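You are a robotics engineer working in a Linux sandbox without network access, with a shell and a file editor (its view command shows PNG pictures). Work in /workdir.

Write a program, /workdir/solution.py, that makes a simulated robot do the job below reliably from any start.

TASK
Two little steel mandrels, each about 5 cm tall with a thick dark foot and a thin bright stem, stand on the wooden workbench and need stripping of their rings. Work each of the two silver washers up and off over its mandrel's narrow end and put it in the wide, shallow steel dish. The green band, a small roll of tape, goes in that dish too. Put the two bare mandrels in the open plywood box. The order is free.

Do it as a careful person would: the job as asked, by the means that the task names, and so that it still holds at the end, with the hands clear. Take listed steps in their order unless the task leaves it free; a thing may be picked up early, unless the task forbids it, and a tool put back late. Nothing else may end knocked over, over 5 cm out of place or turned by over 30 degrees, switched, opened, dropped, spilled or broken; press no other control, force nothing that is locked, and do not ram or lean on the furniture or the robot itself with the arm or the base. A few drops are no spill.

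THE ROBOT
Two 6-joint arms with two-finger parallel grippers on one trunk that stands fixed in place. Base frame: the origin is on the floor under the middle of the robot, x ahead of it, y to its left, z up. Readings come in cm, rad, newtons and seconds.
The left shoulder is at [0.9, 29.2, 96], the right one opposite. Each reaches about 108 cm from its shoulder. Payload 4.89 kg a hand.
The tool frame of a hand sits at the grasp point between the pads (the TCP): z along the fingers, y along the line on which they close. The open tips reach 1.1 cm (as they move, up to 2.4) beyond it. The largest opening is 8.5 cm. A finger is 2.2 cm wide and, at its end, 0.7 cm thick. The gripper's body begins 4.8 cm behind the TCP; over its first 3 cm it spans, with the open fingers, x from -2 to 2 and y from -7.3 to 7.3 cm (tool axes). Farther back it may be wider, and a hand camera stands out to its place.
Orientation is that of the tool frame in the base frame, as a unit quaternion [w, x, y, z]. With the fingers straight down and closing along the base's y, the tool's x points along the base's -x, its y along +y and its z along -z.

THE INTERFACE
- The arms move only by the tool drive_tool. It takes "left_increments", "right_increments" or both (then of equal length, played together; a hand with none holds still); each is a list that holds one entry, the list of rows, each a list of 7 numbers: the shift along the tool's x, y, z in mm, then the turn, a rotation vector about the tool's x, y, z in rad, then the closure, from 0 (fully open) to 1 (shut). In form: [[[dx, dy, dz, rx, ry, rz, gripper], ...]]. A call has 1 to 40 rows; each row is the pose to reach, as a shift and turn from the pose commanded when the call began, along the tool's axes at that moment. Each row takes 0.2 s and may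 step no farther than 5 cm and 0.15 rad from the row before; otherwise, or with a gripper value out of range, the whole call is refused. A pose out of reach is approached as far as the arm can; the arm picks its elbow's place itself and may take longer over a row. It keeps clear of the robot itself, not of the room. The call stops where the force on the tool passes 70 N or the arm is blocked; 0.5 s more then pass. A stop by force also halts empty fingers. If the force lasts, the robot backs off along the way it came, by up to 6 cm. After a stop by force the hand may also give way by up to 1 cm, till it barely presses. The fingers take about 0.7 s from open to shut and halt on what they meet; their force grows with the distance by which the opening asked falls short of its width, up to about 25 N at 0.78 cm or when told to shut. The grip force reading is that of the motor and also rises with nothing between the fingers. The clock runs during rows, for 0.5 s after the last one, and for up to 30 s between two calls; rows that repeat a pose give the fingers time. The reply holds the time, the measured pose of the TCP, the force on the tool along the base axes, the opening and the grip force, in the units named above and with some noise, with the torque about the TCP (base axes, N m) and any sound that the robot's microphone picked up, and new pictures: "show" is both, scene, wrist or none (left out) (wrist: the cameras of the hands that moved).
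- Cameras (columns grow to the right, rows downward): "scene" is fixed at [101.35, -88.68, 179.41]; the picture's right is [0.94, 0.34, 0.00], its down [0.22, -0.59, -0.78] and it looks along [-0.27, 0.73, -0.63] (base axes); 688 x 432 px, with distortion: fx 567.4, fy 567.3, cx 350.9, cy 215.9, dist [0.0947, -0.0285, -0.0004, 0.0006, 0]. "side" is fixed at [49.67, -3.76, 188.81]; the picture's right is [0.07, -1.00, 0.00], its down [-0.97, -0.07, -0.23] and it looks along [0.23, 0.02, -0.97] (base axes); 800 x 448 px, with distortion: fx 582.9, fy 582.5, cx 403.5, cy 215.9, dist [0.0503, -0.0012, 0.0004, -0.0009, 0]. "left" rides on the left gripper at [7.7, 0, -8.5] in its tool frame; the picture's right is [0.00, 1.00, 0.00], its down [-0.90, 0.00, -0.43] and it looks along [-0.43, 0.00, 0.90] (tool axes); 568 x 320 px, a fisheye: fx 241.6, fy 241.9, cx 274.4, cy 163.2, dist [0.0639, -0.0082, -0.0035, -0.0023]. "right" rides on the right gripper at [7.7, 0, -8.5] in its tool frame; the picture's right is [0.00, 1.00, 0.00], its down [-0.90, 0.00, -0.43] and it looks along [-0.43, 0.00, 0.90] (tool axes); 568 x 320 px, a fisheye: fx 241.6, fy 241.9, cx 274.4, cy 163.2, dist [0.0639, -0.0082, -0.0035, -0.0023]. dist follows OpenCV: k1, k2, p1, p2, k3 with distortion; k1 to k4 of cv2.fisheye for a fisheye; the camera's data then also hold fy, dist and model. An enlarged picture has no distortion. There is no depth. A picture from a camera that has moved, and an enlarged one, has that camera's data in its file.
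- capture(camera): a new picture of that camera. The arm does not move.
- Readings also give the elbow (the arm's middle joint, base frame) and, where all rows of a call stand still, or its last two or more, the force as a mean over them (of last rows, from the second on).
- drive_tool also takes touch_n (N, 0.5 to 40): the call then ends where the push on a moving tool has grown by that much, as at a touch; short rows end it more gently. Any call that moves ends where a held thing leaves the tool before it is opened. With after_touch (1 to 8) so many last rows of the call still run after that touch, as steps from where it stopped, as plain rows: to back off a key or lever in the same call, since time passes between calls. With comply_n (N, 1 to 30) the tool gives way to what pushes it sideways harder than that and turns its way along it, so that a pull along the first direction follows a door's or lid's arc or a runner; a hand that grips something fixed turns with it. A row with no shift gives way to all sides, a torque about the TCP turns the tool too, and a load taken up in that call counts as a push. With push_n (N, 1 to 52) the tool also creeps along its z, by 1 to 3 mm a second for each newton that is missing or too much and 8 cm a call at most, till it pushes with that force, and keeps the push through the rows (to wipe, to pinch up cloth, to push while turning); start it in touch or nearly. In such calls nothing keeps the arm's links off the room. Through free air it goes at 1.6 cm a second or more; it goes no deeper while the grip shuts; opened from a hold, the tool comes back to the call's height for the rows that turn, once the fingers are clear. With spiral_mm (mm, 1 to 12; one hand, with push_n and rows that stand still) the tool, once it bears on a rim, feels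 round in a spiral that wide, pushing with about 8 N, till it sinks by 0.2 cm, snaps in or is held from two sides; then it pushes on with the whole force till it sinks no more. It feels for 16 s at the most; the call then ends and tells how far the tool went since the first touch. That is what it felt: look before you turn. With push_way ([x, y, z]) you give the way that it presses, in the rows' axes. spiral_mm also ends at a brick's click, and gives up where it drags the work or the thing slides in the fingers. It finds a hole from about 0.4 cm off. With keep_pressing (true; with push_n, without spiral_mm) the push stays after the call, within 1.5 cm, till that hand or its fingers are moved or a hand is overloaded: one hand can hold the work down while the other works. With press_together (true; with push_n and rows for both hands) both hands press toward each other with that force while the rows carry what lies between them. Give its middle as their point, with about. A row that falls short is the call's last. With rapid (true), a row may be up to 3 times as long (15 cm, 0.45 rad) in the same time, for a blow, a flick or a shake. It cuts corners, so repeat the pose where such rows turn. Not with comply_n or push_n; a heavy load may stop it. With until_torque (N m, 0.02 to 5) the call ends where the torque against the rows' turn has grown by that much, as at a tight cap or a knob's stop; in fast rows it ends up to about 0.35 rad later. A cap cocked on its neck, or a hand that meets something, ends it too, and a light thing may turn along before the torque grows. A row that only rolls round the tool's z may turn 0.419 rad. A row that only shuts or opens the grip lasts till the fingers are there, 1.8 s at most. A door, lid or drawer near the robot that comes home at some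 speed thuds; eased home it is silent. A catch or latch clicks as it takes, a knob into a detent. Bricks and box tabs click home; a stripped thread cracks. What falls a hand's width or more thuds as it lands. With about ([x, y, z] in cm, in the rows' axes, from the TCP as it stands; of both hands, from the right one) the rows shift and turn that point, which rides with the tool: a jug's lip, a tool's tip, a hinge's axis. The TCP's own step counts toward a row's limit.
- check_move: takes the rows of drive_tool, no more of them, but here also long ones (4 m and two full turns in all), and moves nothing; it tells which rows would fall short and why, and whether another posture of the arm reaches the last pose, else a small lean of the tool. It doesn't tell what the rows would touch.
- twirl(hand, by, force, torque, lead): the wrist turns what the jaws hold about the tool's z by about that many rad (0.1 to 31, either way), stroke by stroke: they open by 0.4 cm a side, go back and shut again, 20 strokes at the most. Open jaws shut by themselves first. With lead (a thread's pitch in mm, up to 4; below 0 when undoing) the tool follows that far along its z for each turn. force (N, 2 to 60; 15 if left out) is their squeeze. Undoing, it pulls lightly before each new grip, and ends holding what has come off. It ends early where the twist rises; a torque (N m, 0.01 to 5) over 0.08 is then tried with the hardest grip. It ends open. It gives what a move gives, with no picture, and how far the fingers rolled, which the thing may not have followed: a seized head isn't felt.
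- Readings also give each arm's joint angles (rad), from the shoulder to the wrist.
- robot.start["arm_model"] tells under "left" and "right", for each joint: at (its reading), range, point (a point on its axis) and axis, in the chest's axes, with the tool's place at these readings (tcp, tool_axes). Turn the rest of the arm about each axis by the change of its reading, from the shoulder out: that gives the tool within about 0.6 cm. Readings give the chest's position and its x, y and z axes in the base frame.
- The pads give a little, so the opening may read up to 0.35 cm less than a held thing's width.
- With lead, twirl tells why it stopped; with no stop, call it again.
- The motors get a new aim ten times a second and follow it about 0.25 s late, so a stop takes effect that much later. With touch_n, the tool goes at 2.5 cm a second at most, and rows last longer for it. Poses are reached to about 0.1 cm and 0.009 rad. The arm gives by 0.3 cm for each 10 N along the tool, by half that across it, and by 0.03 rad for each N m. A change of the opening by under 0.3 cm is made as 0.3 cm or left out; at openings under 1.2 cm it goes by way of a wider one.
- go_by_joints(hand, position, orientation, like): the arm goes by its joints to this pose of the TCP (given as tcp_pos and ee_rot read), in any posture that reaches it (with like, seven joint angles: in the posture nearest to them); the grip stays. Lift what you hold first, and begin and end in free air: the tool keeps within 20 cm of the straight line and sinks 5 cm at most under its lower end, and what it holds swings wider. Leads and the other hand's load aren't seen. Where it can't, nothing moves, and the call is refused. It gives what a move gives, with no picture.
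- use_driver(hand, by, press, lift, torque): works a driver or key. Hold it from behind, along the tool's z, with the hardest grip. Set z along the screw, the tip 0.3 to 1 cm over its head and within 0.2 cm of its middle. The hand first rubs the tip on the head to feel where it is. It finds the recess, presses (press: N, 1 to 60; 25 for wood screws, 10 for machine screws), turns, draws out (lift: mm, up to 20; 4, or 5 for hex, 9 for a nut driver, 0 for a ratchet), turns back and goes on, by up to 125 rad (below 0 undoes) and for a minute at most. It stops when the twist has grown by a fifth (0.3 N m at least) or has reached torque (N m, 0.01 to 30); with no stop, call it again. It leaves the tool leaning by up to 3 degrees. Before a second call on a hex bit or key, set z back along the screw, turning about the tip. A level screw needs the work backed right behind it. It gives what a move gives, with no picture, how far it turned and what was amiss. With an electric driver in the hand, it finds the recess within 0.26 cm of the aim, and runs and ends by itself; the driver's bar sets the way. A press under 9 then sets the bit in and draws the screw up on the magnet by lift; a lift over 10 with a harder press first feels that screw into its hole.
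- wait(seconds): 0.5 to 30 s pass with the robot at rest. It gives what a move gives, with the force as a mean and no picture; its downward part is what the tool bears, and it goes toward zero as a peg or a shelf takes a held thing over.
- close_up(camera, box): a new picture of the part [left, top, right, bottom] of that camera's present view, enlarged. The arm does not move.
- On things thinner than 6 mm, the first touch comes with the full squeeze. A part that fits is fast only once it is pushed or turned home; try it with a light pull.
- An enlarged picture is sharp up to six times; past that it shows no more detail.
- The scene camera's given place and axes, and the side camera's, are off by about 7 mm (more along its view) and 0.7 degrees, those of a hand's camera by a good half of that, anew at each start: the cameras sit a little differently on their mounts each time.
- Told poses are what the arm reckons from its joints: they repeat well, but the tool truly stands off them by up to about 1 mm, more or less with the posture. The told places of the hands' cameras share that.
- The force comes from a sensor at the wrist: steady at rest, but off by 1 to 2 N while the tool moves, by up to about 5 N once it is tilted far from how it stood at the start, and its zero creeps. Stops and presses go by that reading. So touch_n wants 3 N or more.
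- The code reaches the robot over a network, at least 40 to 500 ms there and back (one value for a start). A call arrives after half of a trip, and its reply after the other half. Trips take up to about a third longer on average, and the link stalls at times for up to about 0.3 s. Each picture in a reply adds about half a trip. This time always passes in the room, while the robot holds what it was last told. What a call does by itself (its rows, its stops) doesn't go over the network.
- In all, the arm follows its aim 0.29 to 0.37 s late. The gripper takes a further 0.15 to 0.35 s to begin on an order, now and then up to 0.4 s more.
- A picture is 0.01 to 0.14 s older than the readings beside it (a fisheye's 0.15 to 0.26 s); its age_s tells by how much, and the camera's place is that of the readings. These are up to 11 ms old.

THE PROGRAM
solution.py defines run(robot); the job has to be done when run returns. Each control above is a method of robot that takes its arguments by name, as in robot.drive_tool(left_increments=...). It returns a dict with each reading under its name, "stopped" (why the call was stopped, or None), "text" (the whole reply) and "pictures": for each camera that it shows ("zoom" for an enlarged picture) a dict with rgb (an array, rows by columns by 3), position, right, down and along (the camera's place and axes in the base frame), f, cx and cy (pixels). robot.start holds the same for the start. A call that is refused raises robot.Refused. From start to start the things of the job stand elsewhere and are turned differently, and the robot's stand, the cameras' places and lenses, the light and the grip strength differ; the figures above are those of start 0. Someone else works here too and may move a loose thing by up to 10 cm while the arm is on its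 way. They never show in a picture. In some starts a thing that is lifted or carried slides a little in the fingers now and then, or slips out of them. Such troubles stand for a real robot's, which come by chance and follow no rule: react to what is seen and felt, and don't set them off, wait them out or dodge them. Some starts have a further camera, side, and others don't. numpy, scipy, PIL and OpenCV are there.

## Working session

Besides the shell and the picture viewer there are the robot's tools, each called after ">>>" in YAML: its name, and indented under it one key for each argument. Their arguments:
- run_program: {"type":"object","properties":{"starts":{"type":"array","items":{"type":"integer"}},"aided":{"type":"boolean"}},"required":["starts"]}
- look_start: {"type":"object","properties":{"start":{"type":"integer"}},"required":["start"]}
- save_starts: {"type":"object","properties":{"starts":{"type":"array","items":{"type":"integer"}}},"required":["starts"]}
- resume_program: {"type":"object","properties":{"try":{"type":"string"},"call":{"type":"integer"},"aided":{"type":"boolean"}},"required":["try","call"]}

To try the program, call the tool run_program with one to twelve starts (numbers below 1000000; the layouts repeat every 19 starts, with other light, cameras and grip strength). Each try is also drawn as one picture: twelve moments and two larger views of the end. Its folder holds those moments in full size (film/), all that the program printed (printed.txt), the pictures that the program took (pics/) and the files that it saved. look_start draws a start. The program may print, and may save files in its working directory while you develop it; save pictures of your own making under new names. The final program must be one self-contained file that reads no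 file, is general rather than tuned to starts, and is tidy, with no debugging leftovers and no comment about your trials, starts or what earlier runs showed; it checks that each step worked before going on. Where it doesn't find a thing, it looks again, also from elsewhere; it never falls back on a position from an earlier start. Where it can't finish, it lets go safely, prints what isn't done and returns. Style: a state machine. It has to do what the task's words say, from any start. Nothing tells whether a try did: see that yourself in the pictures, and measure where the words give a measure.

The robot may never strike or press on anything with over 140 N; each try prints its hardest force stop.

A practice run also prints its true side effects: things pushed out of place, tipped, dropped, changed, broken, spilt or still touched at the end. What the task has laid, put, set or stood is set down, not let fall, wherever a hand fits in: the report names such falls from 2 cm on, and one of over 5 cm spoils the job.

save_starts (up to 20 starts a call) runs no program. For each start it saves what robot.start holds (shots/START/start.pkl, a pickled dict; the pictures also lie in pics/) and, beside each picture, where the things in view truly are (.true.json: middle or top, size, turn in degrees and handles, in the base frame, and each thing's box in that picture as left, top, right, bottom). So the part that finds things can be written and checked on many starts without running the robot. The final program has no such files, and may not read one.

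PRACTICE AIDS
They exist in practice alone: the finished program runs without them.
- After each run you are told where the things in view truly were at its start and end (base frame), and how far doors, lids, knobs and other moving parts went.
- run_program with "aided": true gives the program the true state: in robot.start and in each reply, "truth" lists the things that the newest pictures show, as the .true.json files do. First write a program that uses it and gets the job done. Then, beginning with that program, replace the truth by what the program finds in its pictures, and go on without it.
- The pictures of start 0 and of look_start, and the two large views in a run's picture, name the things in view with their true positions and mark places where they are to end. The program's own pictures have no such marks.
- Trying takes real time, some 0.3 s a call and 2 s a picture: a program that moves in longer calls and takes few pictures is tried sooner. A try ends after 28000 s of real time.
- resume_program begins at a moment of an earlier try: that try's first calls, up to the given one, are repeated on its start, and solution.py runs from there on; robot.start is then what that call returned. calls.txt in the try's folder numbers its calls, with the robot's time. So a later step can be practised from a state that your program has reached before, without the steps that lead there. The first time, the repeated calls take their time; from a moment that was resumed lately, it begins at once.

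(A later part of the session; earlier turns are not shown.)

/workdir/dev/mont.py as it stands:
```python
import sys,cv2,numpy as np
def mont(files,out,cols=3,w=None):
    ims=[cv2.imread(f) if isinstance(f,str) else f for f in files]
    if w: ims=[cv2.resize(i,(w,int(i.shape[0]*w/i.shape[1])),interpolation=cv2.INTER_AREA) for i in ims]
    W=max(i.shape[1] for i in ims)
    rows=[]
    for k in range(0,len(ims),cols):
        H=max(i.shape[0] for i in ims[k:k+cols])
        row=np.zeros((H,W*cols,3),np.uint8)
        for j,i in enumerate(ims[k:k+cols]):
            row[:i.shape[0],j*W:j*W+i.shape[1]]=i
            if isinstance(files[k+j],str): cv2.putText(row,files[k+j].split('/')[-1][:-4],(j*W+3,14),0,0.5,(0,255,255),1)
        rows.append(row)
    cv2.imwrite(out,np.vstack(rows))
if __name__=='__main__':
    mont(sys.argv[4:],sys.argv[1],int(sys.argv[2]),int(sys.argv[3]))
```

View /workdir/view/a.png

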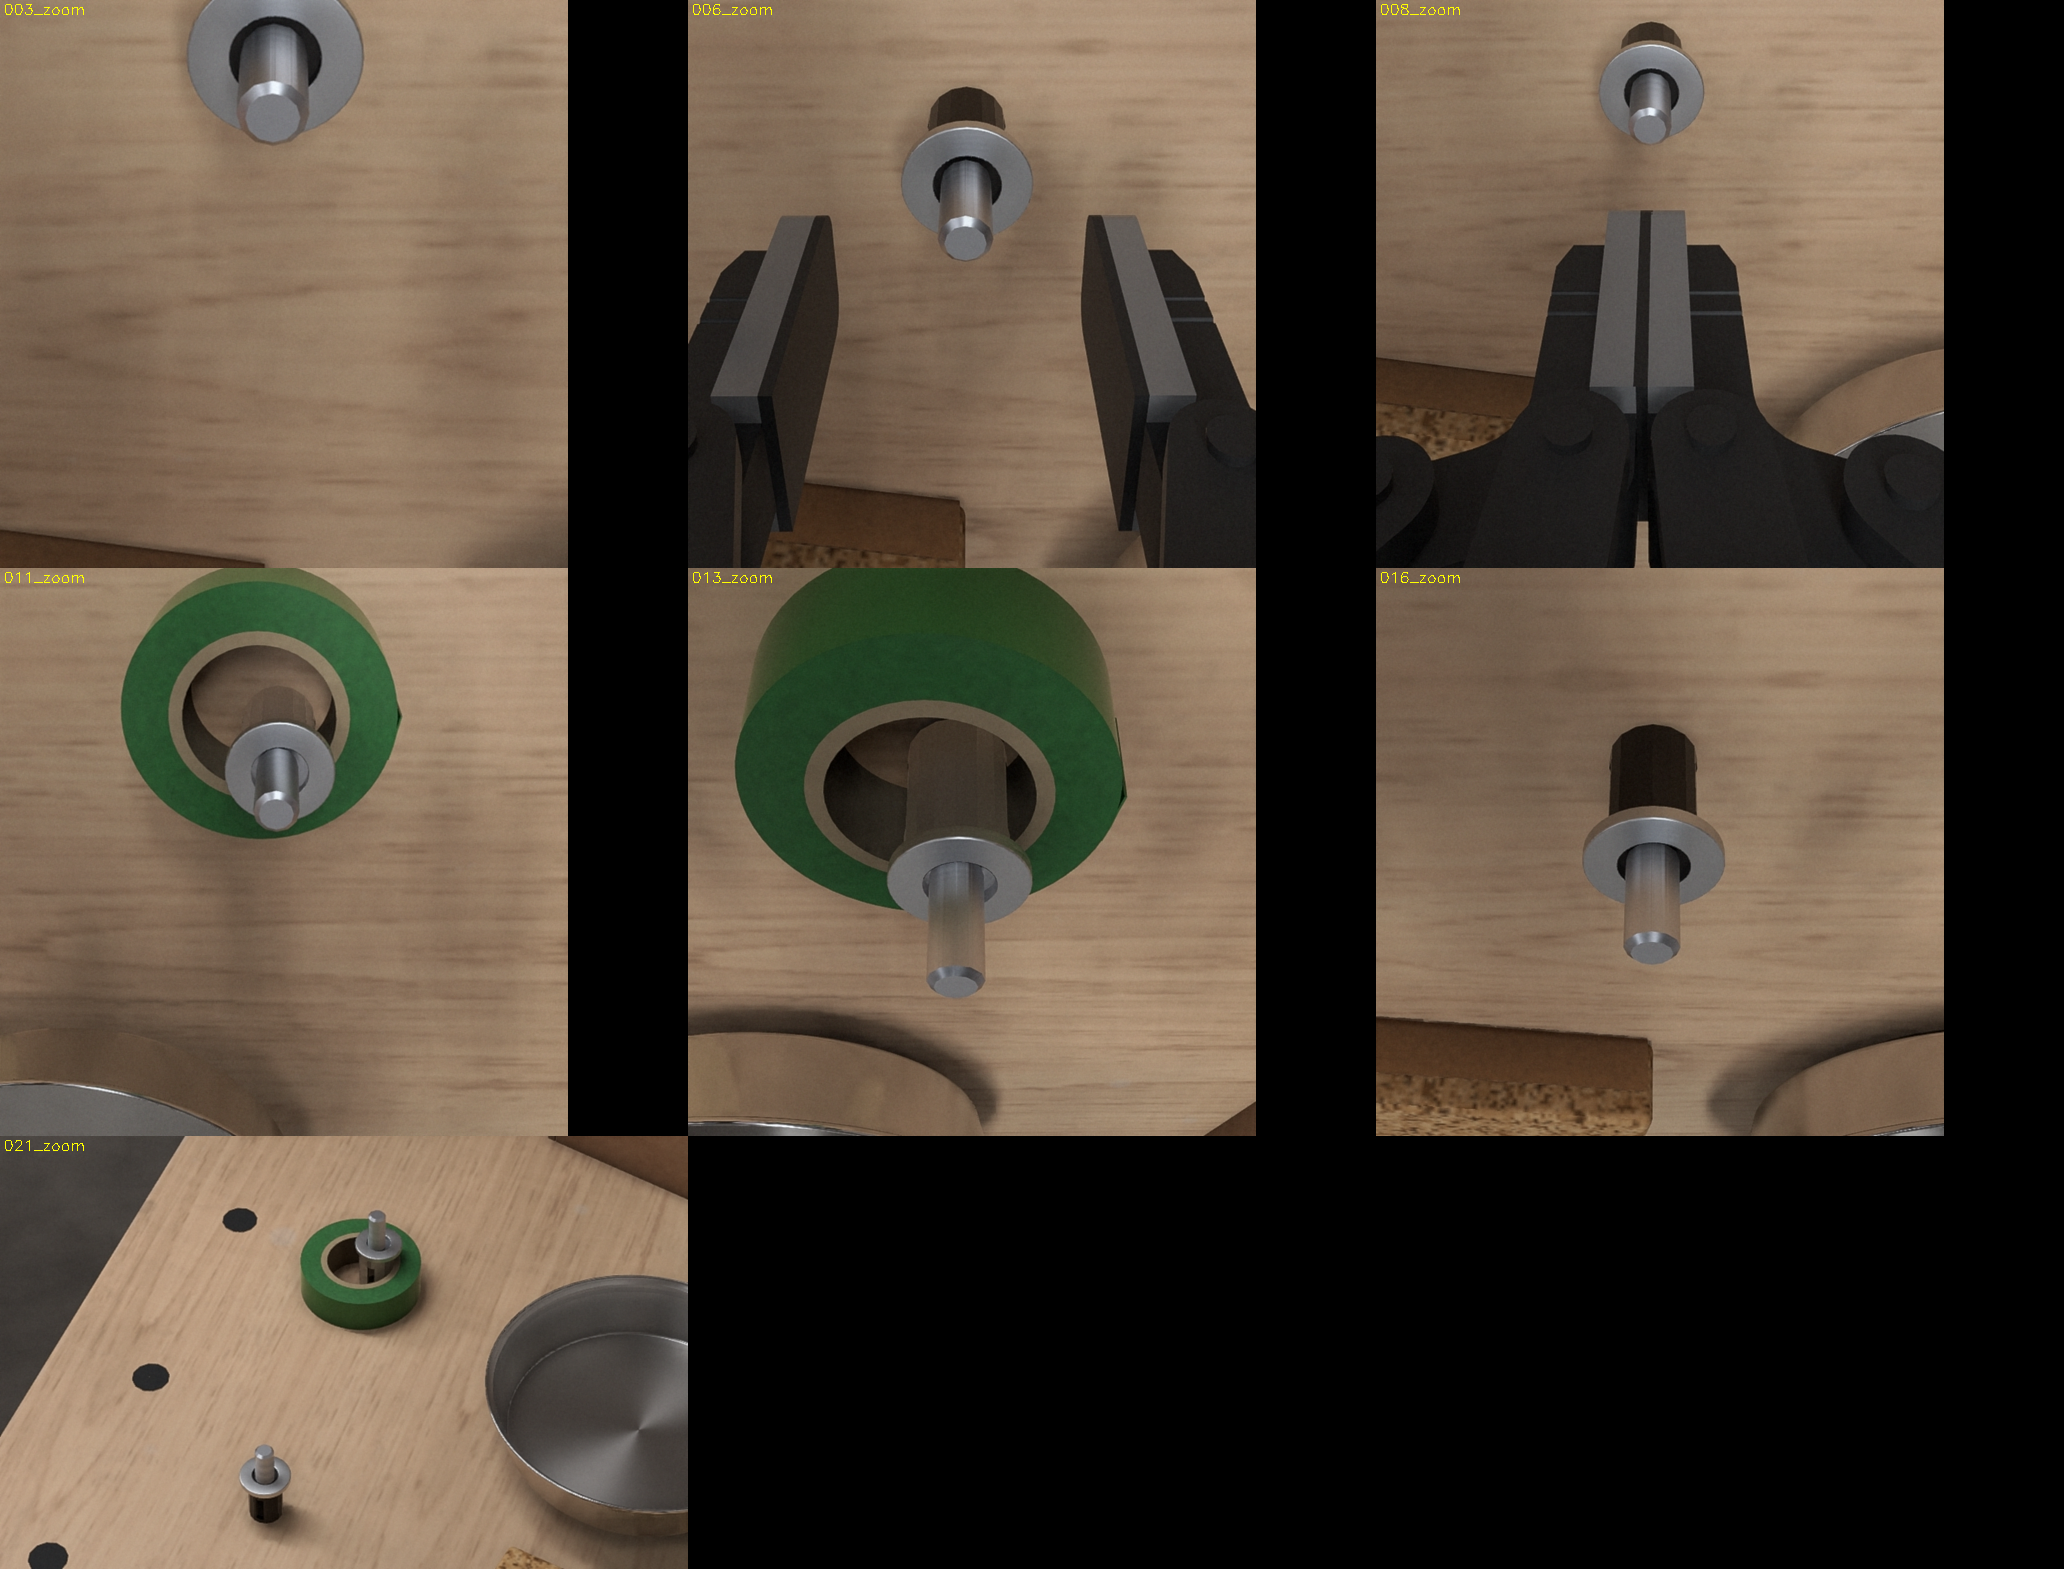

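View /workdir/view/b.png

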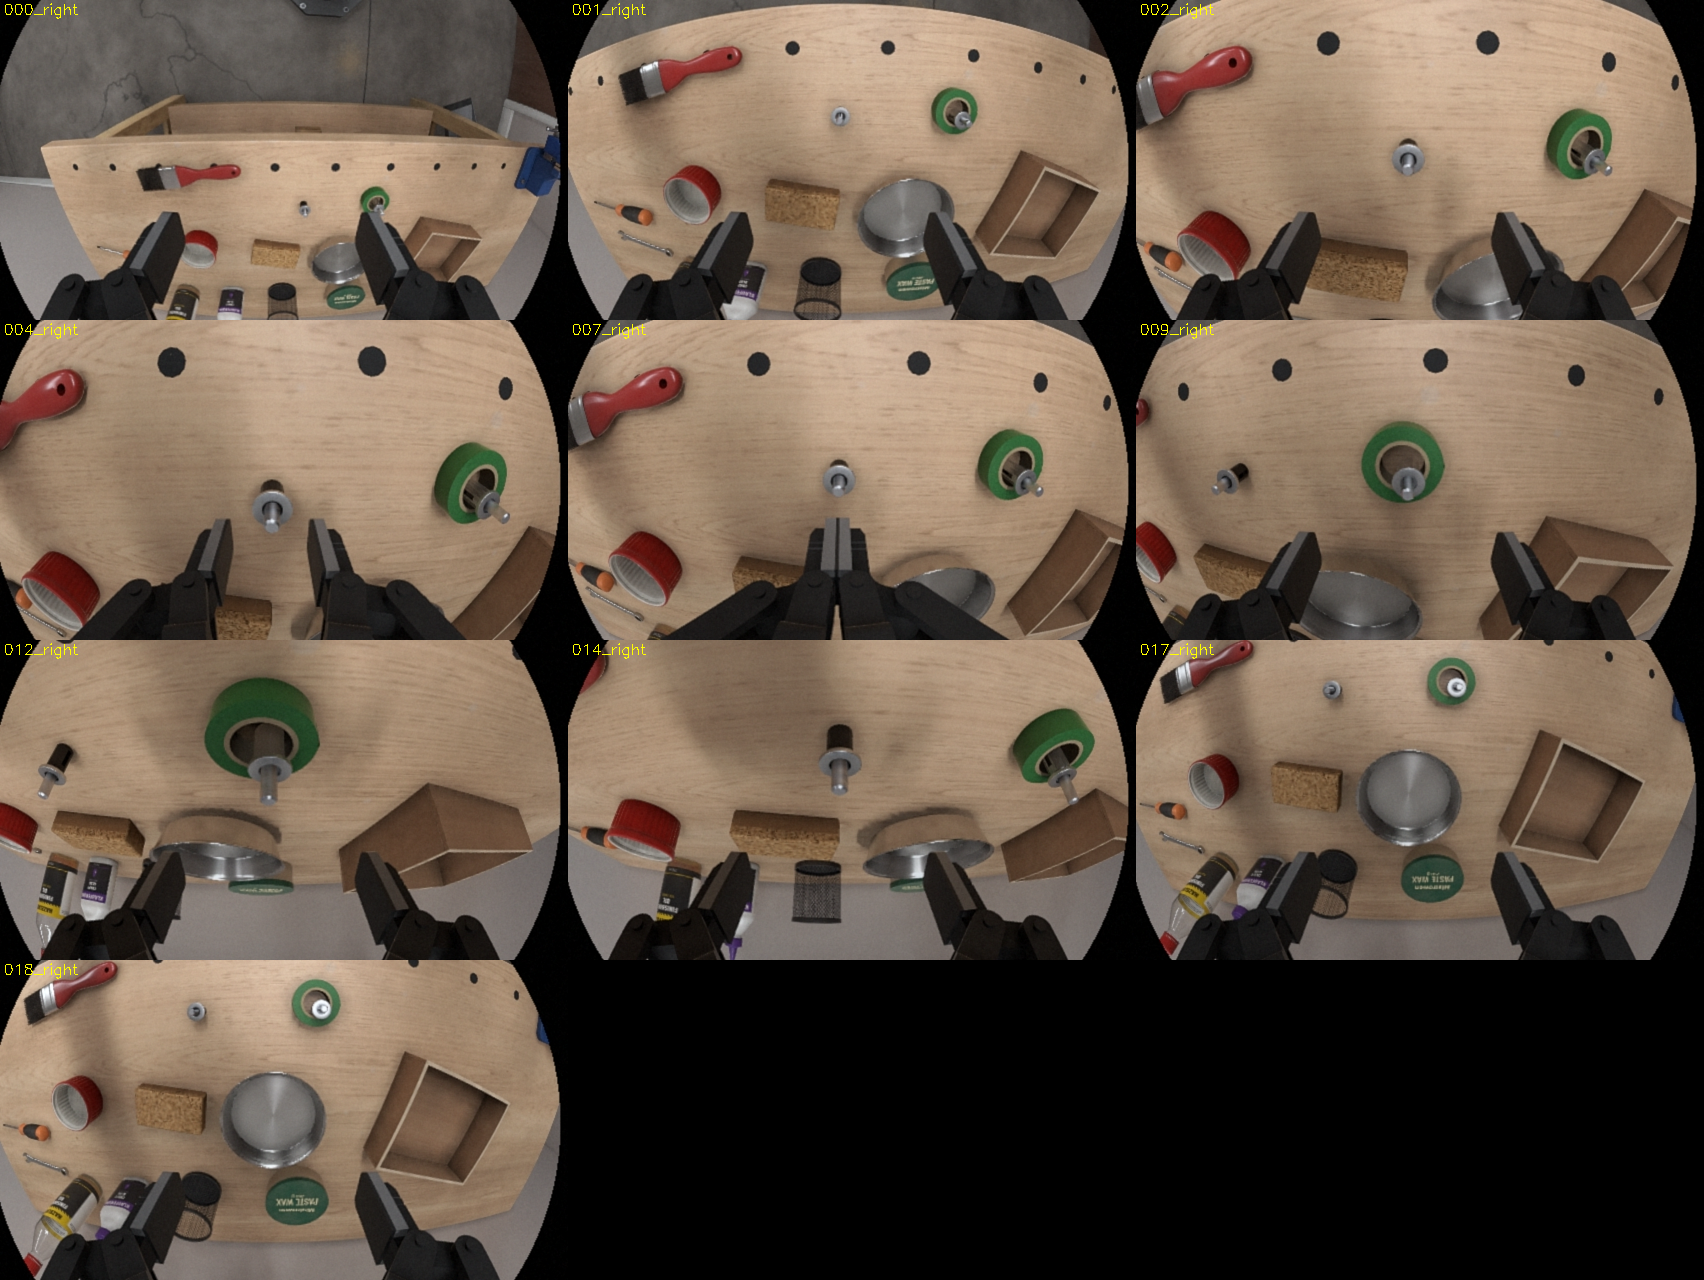

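```bash
cd /workdir; cat > dev/base1.py <<'EOF'
import numpy as np, cv2, time, pickle
from scipy.spatial.transform import Rotation as Rot

def quat_R(q): return Rot.from_quat([q[1],q[2],q[3],q[0]]).as_matrix()
DOWN=np.diag([-1.,1,-1])
UP=np.array([0,0,1.])
def pose(r,h): return np.array(r[h+'_tcp_pos'],float), quat_R(r[h+'_ee_rot'])
def orient(yaw,tilt=0):
    return Rot.from_euler('z',yaw).as_matrix()@Rot.from_euler('y',-tilt).as_matrix()@DOWN
def tip(w): return np.sqrt(5.75**2-(w/2-0.57)**2)-3.3
def stretch(h,p,R):
    s=1 if h=='right' else -1
    w=p-24.2*R[:,2]-np.array([6,-42*s,96])
    a=np.arctan2(w[1],w[0])-s*np.arcsin(12.7/np.hypot(w[0],w[1]))
    out=np.array([np.cos(a),np.sin(a),0]); n=np.array([-np.sin(a),np.cos(a),0])
    u=np.cross(R[:,2],n); u/=np.linalg.norm(u)
    return np.linalg.norm(w-10*u-s*12.7*n)
def radial(h,p):
    s=1 if h=='right' else -1
    w=p-np.array([6,-42*s,96])
    return np.arctan2(w[1],w[0])-s*np.arcsin(12.7/np.hypot(w[0],w[1]))
class B:
    def __init__(s,robot):
        s.robot=robot; s.r=robot.start; s.w={'left':8.5,'right':8.5}; s.log=[]
        s.cmd={h:pose(s.r,h) for h in s.w}; s.truth=None
    def move(s,h,p=None,R=None,w=None,step=3.0,hold=2,**kw):
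        p0,R0=s.cmd[h]
        if R is None: R=R0
        if p is None: p=p0
        p=np.array(p,float)
        if w is not None: s.w[h]=w
        d=R0.T@(p-p0); v=Rot.from_matrix(R0.T@R).as_rotvec()
        n=int(min(40-hold,max(1,np.ceil(np.linalg.norm(d)/step),np.ceil(np.linalg.norm(v)/0.12))))
        rows=[[*(d*10*k/n),*(v*k/n),1-s.w[h]/8.5] for k in list(range(1,n+1))+[n]*hold]
        s.r=s.robot.drive_tool(**{h+'_increments':[[[float(x) for x in r] for r in rows]]},**kw)
        pm,Rm=pose(s.r,h)
        s.cmd[h]=(p,R) if not s.r['stopped'] else (pm,Rm)
        print('move',h,np.round(p,2),'err',np.round(pm-p,2),np.round(Rot.from_matrix(Rm@R.T).as_rotvec(),3),'w %.2f'%s.w[h],s.r[h+'_width'],'F',s.r[h+'_wrist_force'],s.r[h+'_gripper_force'],s.r['stopped'],'t',s.r['t'],'str %.1f'%stretch(h,p,R),[k for k in s.r if k not in s.robot.start and 'joints allow' not in k] or '')
        return s.r
    def wait(s,h,t=0.5):
        s.r=s.robot.wait(seconds=t); pm,Rm=pose(s.r,h); p,R=s.cmd[h]
        print('   wait err',np.round(pm-p,2),np.round(Rot.from_matrix(Rm@R.T).as_rotvec(),3),s.r[h+'_width'],'F',s.r[h+'_wrist_force'])
    def cap(s,cam,tag=''):
        r=s.robot.capture(camera=cam)
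        s.log.append((tag,cam,r['pictures'][cam],{k:v for k,v in s.r.items() if k not in('pictures','text')},r.get('truth')))
        return r
    def zoom(s,cam,box,tag=''):
        r=s.robot.close_up(camera=cam,box=[float(x) for x in box])
        s.log.append((tag,cam,r['pictures']['zoom'],{k:v for k,v in s.r.items() if k not in('pictures','text')},r.get('truth')))
        return r
    def save(s):
        pickle.dump(s.log,open('log.pkl','wb'))
def fish(c,P):
    d=np.array(P)-c['position']; x,y,z=d@c['right'],d@c['down'],d@c['along']
    r=np.hypot(x,y); t=np.arctan2(r,z); k=c['dist']; td=t*(1+k[0]*t**2+k[1]*t**4+k[2]*t**6+k[3]*t**8)
    return np.array([c['cx']+c['f']*td*x/r,c['cy']+c['fy']*td*y/r])
EOF
cat dev/base1.py > solution.py; cat >> solution.py <<'EOF'
def things(r):
    T=r['truth']
    if isinstance(T,dict): T=T.get('things',T)
    return T
def run(robot):
    b=B(robot)
    print(robot.start['truth'])
    K={}
    def upd(r):
        for t in things(r):
            if 'size' not in t: continue
            c=np.array(t['centre']); n=t['name']
            if n=='washer':
                ks=[k for k in K if k.startswith('washer')]
                if len(ks)<2 and all(np.linalg.norm(K[k]-c)>3 for k in ks): n='washer%d'%len(ks)
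                else: n=min(ks,key=lambda k:np.linalg.norm(K[k]-c))
            if n in K and np.linalg.norm(K[n]-c)>0.25: print('   MOVED',n,K[n],c,'tilt',t['tilt'])
            K[n]=c
    upd(robot.start)
    def look(h,name,tag):
        r=b.cap(h,tag); upd(r)
        if name:
            u=fish(r['pictures'][h],K[name]); s=45 if 'tape' not in name else 70
            b.zoom(h,[u[0]-s,max(0,u[1]-s),u[0]+s,u[1]+s],tag+'z')
    def transfer(h,name,dz,wopen,wgrip,dest,off,floor,tilt=0):
        for i in range(3):
            c=K[name].copy(); R=orient(radial(h,c) if tilt else 0,tilt)
            g=c+UP*dz-R[:,2]*tip(wgrip)
            b.move(h,g+UP*6,R,w=wopen); b.wait(h)
            look(h,name,'hover '+name)
            if np.linalg.norm(K[name]-c)<0.25: break
        b.move(h,g,step=0.6,touch_n=5); b.wait(h)
        b.move(h,w=max(0,wgrip-1.0),hold=5)
        look(h,name,'grip '+name)
        b.move(h,g+UP*3,step=0.4)
        b.move(h,g+UP*7,step=1)
        look(h,name,'lifted '+name)
        for i in range(3):
            d=K[dest].copy(); R=orient(radial(h,d) if tilt else 0,tilt)
            q=np.array([d[0]+off[0],d[1]+off[1],g[2]+floor])
            if tilt: q[:2]-=(R[:,2]*tip(wgrip))[:2]
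            b.move(h,[q[0],q[1],g[2]+7],R,step=2)
            K[name]=q.copy()+UP*4
            look(h,None,'over '+dest)
            if np.linalg.norm(K[dest]-d)<0.5: break
        b.move(h,q+UP*1.2,step=1)
        b.move(h,q-UP*1.2,step=0.15,touch_n=4,hold=0); b.wait(h)
        b.move(h,b.cmd[h][0]+UP*0.1)
        b.move(h,w=wgrip+1.0,hold=4)
        b.move(h,b.cmd[h][0]+UP*8,step=1)
        look(h,name,'placed '+name)
    b.move('left',[50,40,118])
    b.move('right',[74,-8,114],orient(0)); look('right',None,'survey')
    transfer('right','washer0',-0.6,3.8,2.4,'steel parts dish',(-3.5,-2),-1.7)
    transfer('right','washer1',-0.6,3.8,2.4,'steel parts dish',(-3.5,2),-1.7)
    b.move('right',[55,-40,118])
    b.move('left',[72,8,114],orient(0)); look('left',None,'survey')
    transfer('left','18 mm dowel bit',0.7,3,0.85,'plywood box',(-4,2),0.6,0.35)
    transfer('left','16 mm dowel bit',0.5,3,0.85,'plywood box',(-4,-2),0.6,0.35)
    b.move('left',[50,40,118],orient(0))
    b.move('right',[70,-8,108],orient(0))
    transfer('right','insulating tape',-0.6,7.6,6.2,'steel parts dish',(1,0),0.3,0.2)
    b.move('right',[70,-8,114],orient(0)); look('right',None,'end')
    b.save()
EOF
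```

```text
(no output)
```

>>> run_program:
  starts: [0]
  aided: true

```text
start 0: the program ran to its end; ended at 191 s after 125 calls; force stops 0; side effects: none; picture: runs/003_start0/film.png
truly, at the start (base frame, cm): washer middle [72.0, -3.0, 90.9], turned 180.0 degrees; steel parts dish middle [87.4, -9.1, 90.1], turned 87.0 degrees; washer middle [72.0, -19.0, 90.5], turned 180.0 degrees; insulating tape middle [71.2, -3.5, 88.9], turned 180.0 degrees; 18 mm dowel bit middle [71.9, -3.1, 90.5], turned 180.0 degrees; plywood box middle [88.2, 18.8, 91.1], turned -105.0 degrees; 16 mm dowel bit middle [72.0, -19.0, 90.2], turned 180.0 degrees; oil brush middle [65.0, -43.0, 88.8], turned -84.0 degrees
truly, at the end (base frame, cm): washer middle [83.9, -11.2, 89.5], turned -180.0 degrees; steel parts dish middle [87.4, -9.2, 90.1], turned 87.0 degrees; washer middle [83.9, -7.3, 89.5], turned -164.0 degrees; insulating tape middle [88.4, -9.3, 90.3], turned 174.0 degrees; 18 mm dowel bit middle [84.2, 20.8, 91.0], turned -164.0 degrees; plywood box middle [88.2, 18.8, 91.1], turned -105.0 degrees; 16 mm dowel bit middle [84.1, 16.8, 90.7], turned -150.0 degrees; vice jaw middle [58.5, 52.0, 95.0], slid to -0.0 (shut 0.0, open 8.0); vice screw bar middle [51.0, 52.0, 92.6], turned to -0.0 degrees (shut 0.0, open 200.0); sanding block middle [86.0, -25.0, 89.5], turned -100.0 degrees; wax tin lid middle [103.0, -5.0, 91.8], turned 180.0 degrees; tin of paste wax middle [103.0, -5.0, 90.0], turned 180.0 degrees; pen pot middle [103.0, -23.0, 92.9], turned 180.0 degrees; oil brush middle [65.0, -43.0, 88.8], turned -84.0 degrees; oil dish middle [84.0, -43.0, 90.3], turned 180.0 degrees
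truly, parts that move: vice jaw slides from 0 (shut) to 80 (open) mm: -0 at the start, -0 to -0 on the way, -0 at the end; vice screw bar turns from 0 (shut) to 200 (open) degrees: -0 at the start, -0 to -0 on the way, -0 at the end; left side bench drawer slides from 0 (shut) to 385 (open) mm: 0 at the start, 0 to 0 on the way, 0 at the end; right side bench drawer slides from 0 (shut) to 385 (open) mm: 0 at the start, 0 to 0 on the way, 0 at the end
0 [ 83.9 -11.2  89.5] [83.9 -7.3 89.5] tilt 0
move right [70.85 -3.63 93.13] err [-0.01  0.04 -0.01] [ 0.    -0.004  0.001] w 5.20 6.12 F [-0.3, 1.5, -1.0] 21.0 None t 171.0 str 62.6 ['left_mean force', 'right_mean force']
move right [70.85 -3.63 97.13] err [-0.02  0.05 -0.03] [ 0.    -0.004  0.001] w 5.20 6.12 F [-0.3, 1.7, -0.2] 20.7 None t 173.0 str 63.9 ['left_mean force', 'right_mean force']
   MOVED washer0 [83.9 -7.3 89.5] [ 83.9 -11.2  89.5] tilt 0
   MOVED washer0 [ 83.9 -11.2  89.5] [83.9 -7.3 89.5] tilt 0
   MOVED insulating tape [71.2 -3.5 89. ] [71.2 -3.5 95.9] tilt 0
move right [88.04 -9.29 97.13] err [-0.   -0.03 -0.04] [0.004 0.003 0.002] w 5.20 6.12 F [0.0, 1.5, -0.6] 21.3 None t 176.5 str 76.3 ['left_mean force', 'right_mean force']
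   MOVED washer0 [83.9 -7.3 89.5] [ 83.9 -11.2  89.5] tilt 0
   MOVED washer0 [ 83.9 -11.2  89.5] [83.9 -7.3 89.5] tilt 0
   MOVED insulating tape [88.04020267 -9.28721851 94.42634152] [88.4 -9.3 95.9] tilt 0
move right [88.04 -9.29 91.63] err [-0.01  0.02 -0.06] [0.004 0.003 0.002] w 5.20 6.12 F [0.8, 1.2, 0.3] 21.0 None t 179.0 str 74.8 ['left_mean force', 'right_mean force']
move right [88.04 -9.29 89.23] err [-0.01  0.02  2.3 ] [0.004 0.001 0.002] w 5.20 6.12 F [0.6, 1.1, 1.6] 21.0 stopped in row 4 (right hand): the force on the tool changed by as much as was asked; the commanded pose now lies on the row's line, as far along as the tool got t 180.5 str 74.3 ['stopped in row 4 (right hand)']
   wait err [0. 0. 0.] [0. 0. 0.] 6.12 F [0.5, 1.4, 1.0]
move right [88.03 -9.27 91.63] err [ 0.    0.   -0.01] [0. 0. 0.] w 5.20 6.12 F [0.5, 1.2, 0.2] 21.4 None t 182.9 str 74.8 ['left_mean force', 'right_mean force']
move right [88.03 -9.27 91.63] err [ 0.    0.01 -0.01] [0. 0. 0.] w 7.20 7.24 F [0.5, 1.5, 0.3] 0.1 None t 185.1 str 74.8 ['left_mean force', 'right_mean force']
move right [88.03 -9.27 99.63] err [0.   0.03 0.02] [-0.     0.002  0.   ] w 7.20 7.24 F [0.6, 1.5, -0.5] 0.0 None t 187.9 str 77.1 ['left_mean force', 'right_mean force']
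   MOVED washer0 [83.9 -7.3 89.5] [ 83.9 -11.2  89.5] tilt 0
   MOVED washer0 [ 83.9 -11.2  89.5] [83.9 -7.3 89.5] tilt 0
   MOVED insulating tape [88.4 -9.3 95.9] [88.4 -9.3 90.3] tilt 0
move right [ 70.  -8. 114.] err [ 0.05  0.12 -0.04] [-0.004 -0.002 -0.002] w 7.20 7.24 F [0.7, 0.8, 0.1] 0.1 None t 191.0 str 74.5 ['left_mean force', 'right_mean force']
   MOVED washer0 [83.9 -7.3 89.5] [ 83.9 -11.2  89.5] tilt 0
   MOVED washer0 [ 83.9 -11.2  89.5] [83.9 -7.3 89.5] tilt 0
```

```bash
cd /workdir; grep -v "MOVED washer" runs/003_start0/printed.txt | sed "s/\['left_mean force', 'right_mean force'\]//" | cut -c1-260 | sed -n '2,75p'
```

```text
move left [ 50.  40. 118.] err [-0.01  0.03  0.01] [0. 0. 0.] w 8.50 8.53 F [0.4, -0.4, 0.0] 0.0 None t 3.2 str 56.3 
move right [ 74.  -8. 114.] err [-0.01  0.02  0.04] [0.    0.002 0.   ] w 8.50 8.53 F [0.0, 0.0, 0.2] 0.0 None t 6.7 str 77.5 
move right [72.   -3.   98.72] err [0.01 0.08 0.05] [0. 0. 0.] w 3.80 3.76 F [0.0, 0.9, 0.7] 0.1 None t 9.2 str 70.9 
   wait err [0.01 0.07 0.05] [0. 0. 0.] 3.8 F [0.4, 0.9, 0.4]
move right [72.   -3.   92.72] err [0.03 0.05 0.03] [0. 0. 0.] w 3.80 3.76 F [0.1, 0.9, 0.1] 0.0 None t 14.2 str 68.9 
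   wait err [0.03 0.05 0.04] [0. 0. 0.] 3.76 F [0.3, 0.8, 0.3]
move right [72.   -3.   92.72] err [0.03 0.05 0.03] [0. 0. 0.] w 1.40 2.4 F [-0.1, 0.9, 0.1] 22.1 None t 17.9 str 68.9 
move right [72.   -3.   95.72] err [0.03 0.06 0.02] [0. 0. 0.] w 1.40 2.4 F [0.5, 0.6, 0.0] 22.6 None t 21.0 str 69.8 
move right [72.   -3.   99.72] err [0.01 0.07 0.01] [0. 0. 0.] w 1.40 2.4 F [0.3, 0.9, -0.2] 22.4 None t 23.0 str 71.3 
move right [ 83.9  -11.1   99.72] err [-0.02  0.06  0.01] [0. 0. 0.] w 1.40 2.4 F [-0.3, 1.0, 0.1] 22.4 None t 26.1 str 78.0 
move right [ 83.9  -11.1   92.22] err [0.   0.03 0.04] [0. 0. 0.] w 1.40 2.4 F [0.3, 0.5, 0.9] 22.5 None t 29.0 str 75.6 
move right [ 83.9  -11.1   89.82] err [0.   0.04 1.9 ] [0. 0. 0.] w 1.40 2.4 F [0.5, 0.5, 1.0] 22.1 stopped in row 8 (right hand): the force on the tool changed by as much as was asked; the commanded pose now lies on the row's line, as far along as the tool go
   wait err [0. 0. 0.] [0. 0. 0.] 2.4 F [0.2, 0.4, 0.5]
move right [ 83.9  -11.06  91.82] err [ 0.03  0.   -0.01] [0. 0. 0.] w 1.40 2.4 F [0.0, 0.5, 0.5] 22.1 None t 33.7 str 75.6 
move right [ 83.9  -11.06  91.82] err [0.04 0.03 0.01] [0. 0. 0.] w 3.40 3.35 F [0.5, 1.7, 0.8] 0.1 None t 35.8 str 75.6 
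move right [ 83.9  -11.06  99.82] err [ 0.01  0.   -0.04] [0. 0. 0.] w 3.40 3.4 F [0.2, 0.6, -0.6] 0.0 None t 38.6 str 78.1 
move right [ 72.   -19.    98.32] err [ 0.05 -0.04 -0.05] [0. 0. 0.] w 3.80 3.8 F [0.5, 0.5, 0.0] 0.1 None t 41.1 str 64.4 
   wait err [ 0.05 -0.02 -0.07] [0. 0. 0.] 3.8 F [0.6, 0.6, -0.1]
move right [ 72.   -19.    92.32] err [ 0.06 -0.02 -0.02] [0. 0. 0.] w 3.80 3.8 F [0.1, 0.5, 0.5] 0.0 None t 46.1 str 62.2 
   wait err [ 0.06 -0.02 -0.01] [0. 0. 0.] 3.8 F [0.1, 0.6, 0.3]
move right [ 72.   -19.    92.32] err [ 0.06 -0.02 -0.01] [0. 0. 0.] w 1.40 2.4 F [0.2, 0.5, 0.4] 22.4 None t 49.6 str 62.2 
move right [ 72.   -19.    95.32] err [ 0.05 -0.02 -0.02] [0. 0. 0.] w 1.40 2.4 F [0.8, 0.8, -0.7] 22.4 None t 52.7 str 63.3 
move right [ 72.   -19.    99.32] err [ 0.02 -0.04 -0.04] [0. 0. 0.] w 1.40 2.4 F [0.5, 0.3, -0.6] 22.6 None t 54.7 str 64.9 
move right [83.9  -7.2  99.32] err [ 0.03  0.01 -0.06] [0. 0. 0.] w 1.40 2.4 F [0.2, 0.5, -0.4] 22.0 None t 58.0 str 79.3 
move right [83.9  -7.2  91.82] err [ 0.03 -0.02 -0.06] [0. 0. 0.] w 1.40 2.32 F [0.4, 0.7, 0.9] 21.2 None t 60.9 str 77.0 
move right [83.9  -7.2  89.42] err [-0.01 -0.    2.3 ] [0. 0. 0.] w 1.40 2.32 F [0.3, 1.0, 1.8] 20.7 stopped in row 4 (right hand): the force on the tool changed by as much as was asked; the commanded pose now lies on the row's line, as far along as the tool g
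   wait err [0. 0. 0.] [0. 0. 0.] 2.32 F [0.5, 0.6, 1.3]
move right [83.89 -7.2  91.82] err [ 0.01 -0.02 -0.01] [0. 0. 0.] w 1.40 2.32 F [0.2, 0.8, 0.4] 21.3 None t 64.9 str 77.0 
move right [83.89 -7.2  91.82] err [ 0.01 -0.02 -0.01] [0. 0. 0.] w 3.40 3.44 F [0.3, 0.8, 0.4] 0.1 None t 67.1 str 77.0 
move right [83.89 -7.2  99.82] err [ 0.01  0.01 -0.01] [0. 0. 0.] w 3.40 3.44 F [0.0, 1.0, 0.1] 0.1 None t 69.9 str 79.5 
move right [ 55. -40. 118.] err [ 0.02 -0.02 -0.04] [0.002 0.    0.   ] w 3.40 3.44 F [0.2, 1.0, 0.0] 0.1 None t 74.6 str 59.4 
move left [ 72.   8. 114.] err [-0.08  0.01 -0.04] [0. 0. 0.] w 8.50 8.53 F [0.2, 0.0, -0.6] 0.0 None t 78.5 str 76.0 
move left [71.14 -2.74 99.5 ] err [-0.06  0.   -0.01] [-0.002  0.002 -0.   ] w 3.00 2.96 F [-0.6, -0.8, -0.6] 0.0 None t 81.3 str 64.5 
   wait err [-0.06  0.    0.  ] [-0.002  0.002 -0.   ] 2.96 F [-0.4, -1.0, -0.5]
move left [71.14 -2.74 93.5 ] err [0.05 0.03 0.02] [-0.002  0.002 -0.   ] w 3.00 2.96 F [-0.8, -1.1, -0.8] 0.1 None t 86.3 str 62.6 
   wait err [0.06 0.03 0.03] [-0.002  0.002 -0.   ] 2.96 F [-0.7, -1.3, -1.0]
move left [71.14 -2.74 93.5 ] err [0.06 0.03 0.03] [-0.002  0.002 -0.   ] w 0.00 0.88 F [-0.8, -1.5, -1.0] 25.0 None t 89.8 str 62.6 
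move left [71.14 -2.74 96.5 ] err [-0.03  0.   -0.02] [-0.002  0.002 -0.   ] w 0.00 0.88 F [-0.6, -1.1, -1.6] 24.9 None t 92.9 str 63.5 
move left [ 71.14  -2.74 100.5 ] err [-0.01  0.01 -0.03] [-0.002  0.002 -0.   ] w 0.00 0.88 F [-0.2, -1.1, -1.8] 24.9 None t 94.8 str 64.8 
   MOVED 18 mm dowel bit [71.9 -3.1 90.5] [71.9 -3.1 97.4] tilt 0
move left [ 83.37  20.91 100.5 ] err [-0.04  0.   -0.04] [-0.    -0.005 -0.   ] w 0.00 0.88 F [-0.7, -1.8, -1.2] 24.6 None t 99.2 str 65.9 
   MOVED 18 mm dowel bit [83.36716516 20.90535847 98.09974545] [84.2 20.8 97.4] tilt 0
move left [83.37 20.91 95.3 ] err [-0.02  0.   -0.01] [-0.    -0.005 -0.002] w 0.00 0.88 F [-0.9, -1.0, -1.0] 24.2 None t 101.7 str 64.2 
move left [83.37 20.91 92.9 ] err [ 0.   -0.02  1.13] [-0.    -0.005 -0.002] w 0.00 0.88 F [0.0, -1.3, 0.1] 24.9 stopped in row 13 (left hand): the force on the tool changed by as much as was asked; the commanded pose now lies on the row's line, as far along a
   wait err [0. 0. 0.] [0. 0. 0.] 0.88 F [-0.3, -1.2, -0.9]
move left [83.37 20.89 94.13] err [0.   0.01 0.  ] [0. 0. 0.] w 0.00 0.88 F [-0.4, -1.4, -1.5] 24.9 None t 107.3 str 63.8 
move left [83.37 20.89 94.13] err [0.   0.01 0.  ] [0. 0. 0.] w 1.85 1.88 F [-0.3, -1.3, -1.1] 0.1 None t 109.5 str 63.8 
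move left [ 83.37  20.89 102.13] err [-0.02  0.01 -0.02] [0. 0. 0.] w 1.85 1.88 F [-0.6, -1.0, -1.5] 0.1 None t 112.3 str 66.4 
   MOVED 18 mm dowel bit [84.2 20.8 97.4] [84.2 20.8 91. ] tilt 0
move left [ 71.31 -18.52  99.  ] err [ 0.06 -0.04  0.01] [-0.001  0.001  0.002] w 3.00 2.96 F [-0.4, -0.6, -0.6] 0.1 None t 116.6 str 73.9 
   wait err [ 0.07 -0.03  0.02] [-0.001  0.001  0.002] 2.96 F [-0.2, -0.5, -0.8]
move left [ 71.31 -18.52  93.  ] err [ 0.09 -0.04  0.02] [-0.001  0.001  0.002] w 3.00 2.96 F [-0.6, -1.3, -0.8] 0.1 None t 121.6 str 72.3 
   wait err [ 0.09 -0.04  0.03] [-0.001  0.001  0.002] 2.96 F [-0.6, -1.2, -0.7]
move left [ 71.31 -18.52  93.  ] err [ 0.09 -0.04  0.02] [-0.001  0.001  0.002] w 0.00 0.88 F [-0.5, -1.2, -0.6] 24.6 None t 125.3 str 72.3 
move left [ 71.31 -18.52  96.  ] err [ 0.09 -0.06 -0.01] [-0.001  0.001  0.002] w 0.00 0.88 F [-0.4, -1.3, -1.4] 24.7 None t 128.4 str 73.0 
move left [ 71.31 -18.52 100.  ] err [0.1  0.02 0.06] [-0.001  0.001  0.002] w 0.00 0.88 F [-0.9, -1.1, -1.7] 25.0 None t 130.3 str 74.2 
   MOVED 16 mm dowel bit [ 72.  -19.   90.2] [ 72.  -19.   97.2] tilt 0
move left [ 83.37  16.91 100.  ] err [-0.01  0.01 -0.07] [-0.001  0.004  0.004] w 0.00 0.88 F [-0.6, -1.5, -1.4] 25.0 None t 135.6 str 66.9 
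   MOVED 16 mm dowel bit [83.36716516 16.90535847 97.59974545] [84.1 16.8 97.1] tilt 0
move left [83.37 16.91 94.8 ] err [ 0.02 -0.01  0.  ] [-0.001  0.004  0.004] w 0.00 0.88 F [-0.8, -1.2, -1.6] 25.0 None t 138.2 str 65.3 
move left [83.37 16.91 92.4 ] err [0.02 0.   1.1 ] [-0.001  0.004  0.004] w 0.00 0.88 F [-0.2, -1.1, -0.1] 24.6 stopped in row 13 (left hand): the force on the tool changed by as much as was asked; the commanded pose now lies on the row's line, as far along as
   wait err [0. 0. 0.] [0. 0. 0.] 0.88 F [-0.4, -1.4, -0.4]
move left [83.39 16.91 93.6 ] err [-0.01  0.02  0.02] [0. 0. 0.] w 0.00 0.88 F [-0.3, -1.2, -1.4] 25.3 None t 143.8 str 65.0 
move left [83.39 16.91 93.6 ] err [-0.01  0.02  0.02] [0. 0. 0.] w 1.85 1.88 F [-0.2, -1.1, -1.1] 0.1 None t 146.2 str 65.0 
move left [ 83.39  16.91 101.6 ] err [-0.01  0.03 -0.05] [0. 0. 0.] w 1.85 1.88 F [-0.7, -1.1, -1.6] 0.1 None t 148.9 str 67.6 
   MOVED 16 mm dowel bit [84.1 16.8 97.1] [84.1 16.8 90.7] tilt 0
move left [ 50.  40. 118.] err [0.02 0.04 0.  ] [-0.002  0.    -0.004] w 1.85 1.88 F [0.9, -0.3, -0.8] 0.2 None t 153.4 str 56.3 
move right [ 70.  -8. 108.] err [ 0.02 -0.02 -0.04] [0. 0. 0.] w 3.40 3.44 F [-0.5, 0.5, 0.6] 0.1 None t 157.2 str 71.2 
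move right [70.85 -3.63 96.13] err [-0.04  0.02 -0.06] [ 0.    -0.004  0.001] w 7.60 7.68 F [0.2, 1.7, 0.6] 0.0 None t 159.4 str 63.5 
   wait err [-0.04  0.01 -0.05] [ 0.    -0.004  0.001] 7.68 F [0.4, 1.2, 0.5]
move right [70.85 -3.63 90.13] err [ 0.01  0.03 -0.01] [ 0.    -0.004  0.001] w 7.60 7.68 F [0.1, 0.9, 0.6] 0.1 None t 164.4 str 61.7 
   wait err [0.01 0.03 0.  ] [ 0.    -0.004  0.001] 7.68 F [0.2, 1.2, 0.9]
move right [70.85 -3.63 90.13] err [0.01 0.04 0.02] [ 0.002 -0.003  0.001] w 5.20 6.12 F [0.8, 1.2, 1.1] 21.4 None t 167.9 str 61.7 
move right [70.85 -3.63 93.13] err [-0.01  0.04 -0.01] [ 0.    -0.004  0.001] w 5.20 6.12 F [-0.3, 1.5, -1.0] 21.0 None t 171.0 str 62.6 
```

View /workdir/runs/003_start0/film.png

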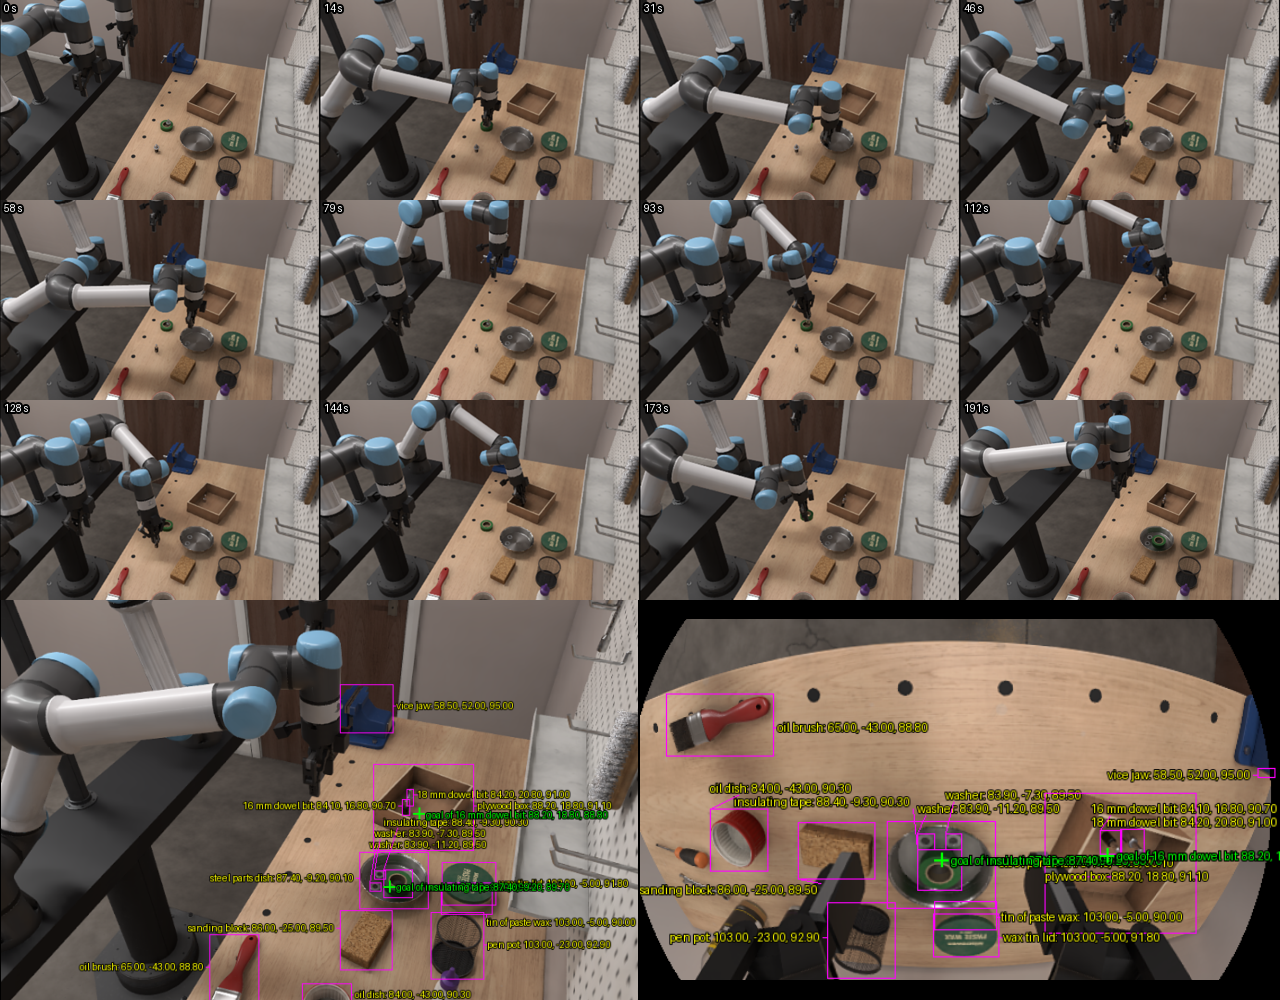

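```bash
cd /workdir; cat > dev/showlog.py <<'EOF'
import pickle,sys,cv2,numpy as np
sys.path.insert(0,'dev')
from mont import mont
def show(run,pat,out,cols,w):
    L=pickle.load(open(run+'/log.pkl','rb')); ims=[]
    import re
    for i,e in enumerate(L):
        if re.search(pat,e[0]):
            im=e[2]['rgb'][:,:,::-1].copy(); cv2.putText(im,f'{i} {e[0]}',(4,22),0,0.8,(0,255,255),2); ims.append(im)
    mont(ims,out,cols,w)
if __name__=='__main__': show(sys.argv[1],sys.argv[2],sys.argv[3],int(sys.argv[4]),int(sys.argv[5]))
EOF
python3 dev/showlog.py runs/003_start0 'z$' view/a.png 4 400; python3 dev/showlog.py runs/003_start0 '^(over|placed|end|survey).*[^z]?(?<!z)$' view/b.png 3 0; du -sh runs/*; df -h .
```

```text
12M	runs/002_start0
54M	runs/003_start0
Filesystem      Size  Used Avail Use% Mounted on
/dev/vda        252G  1.6G   80G   2% /
```

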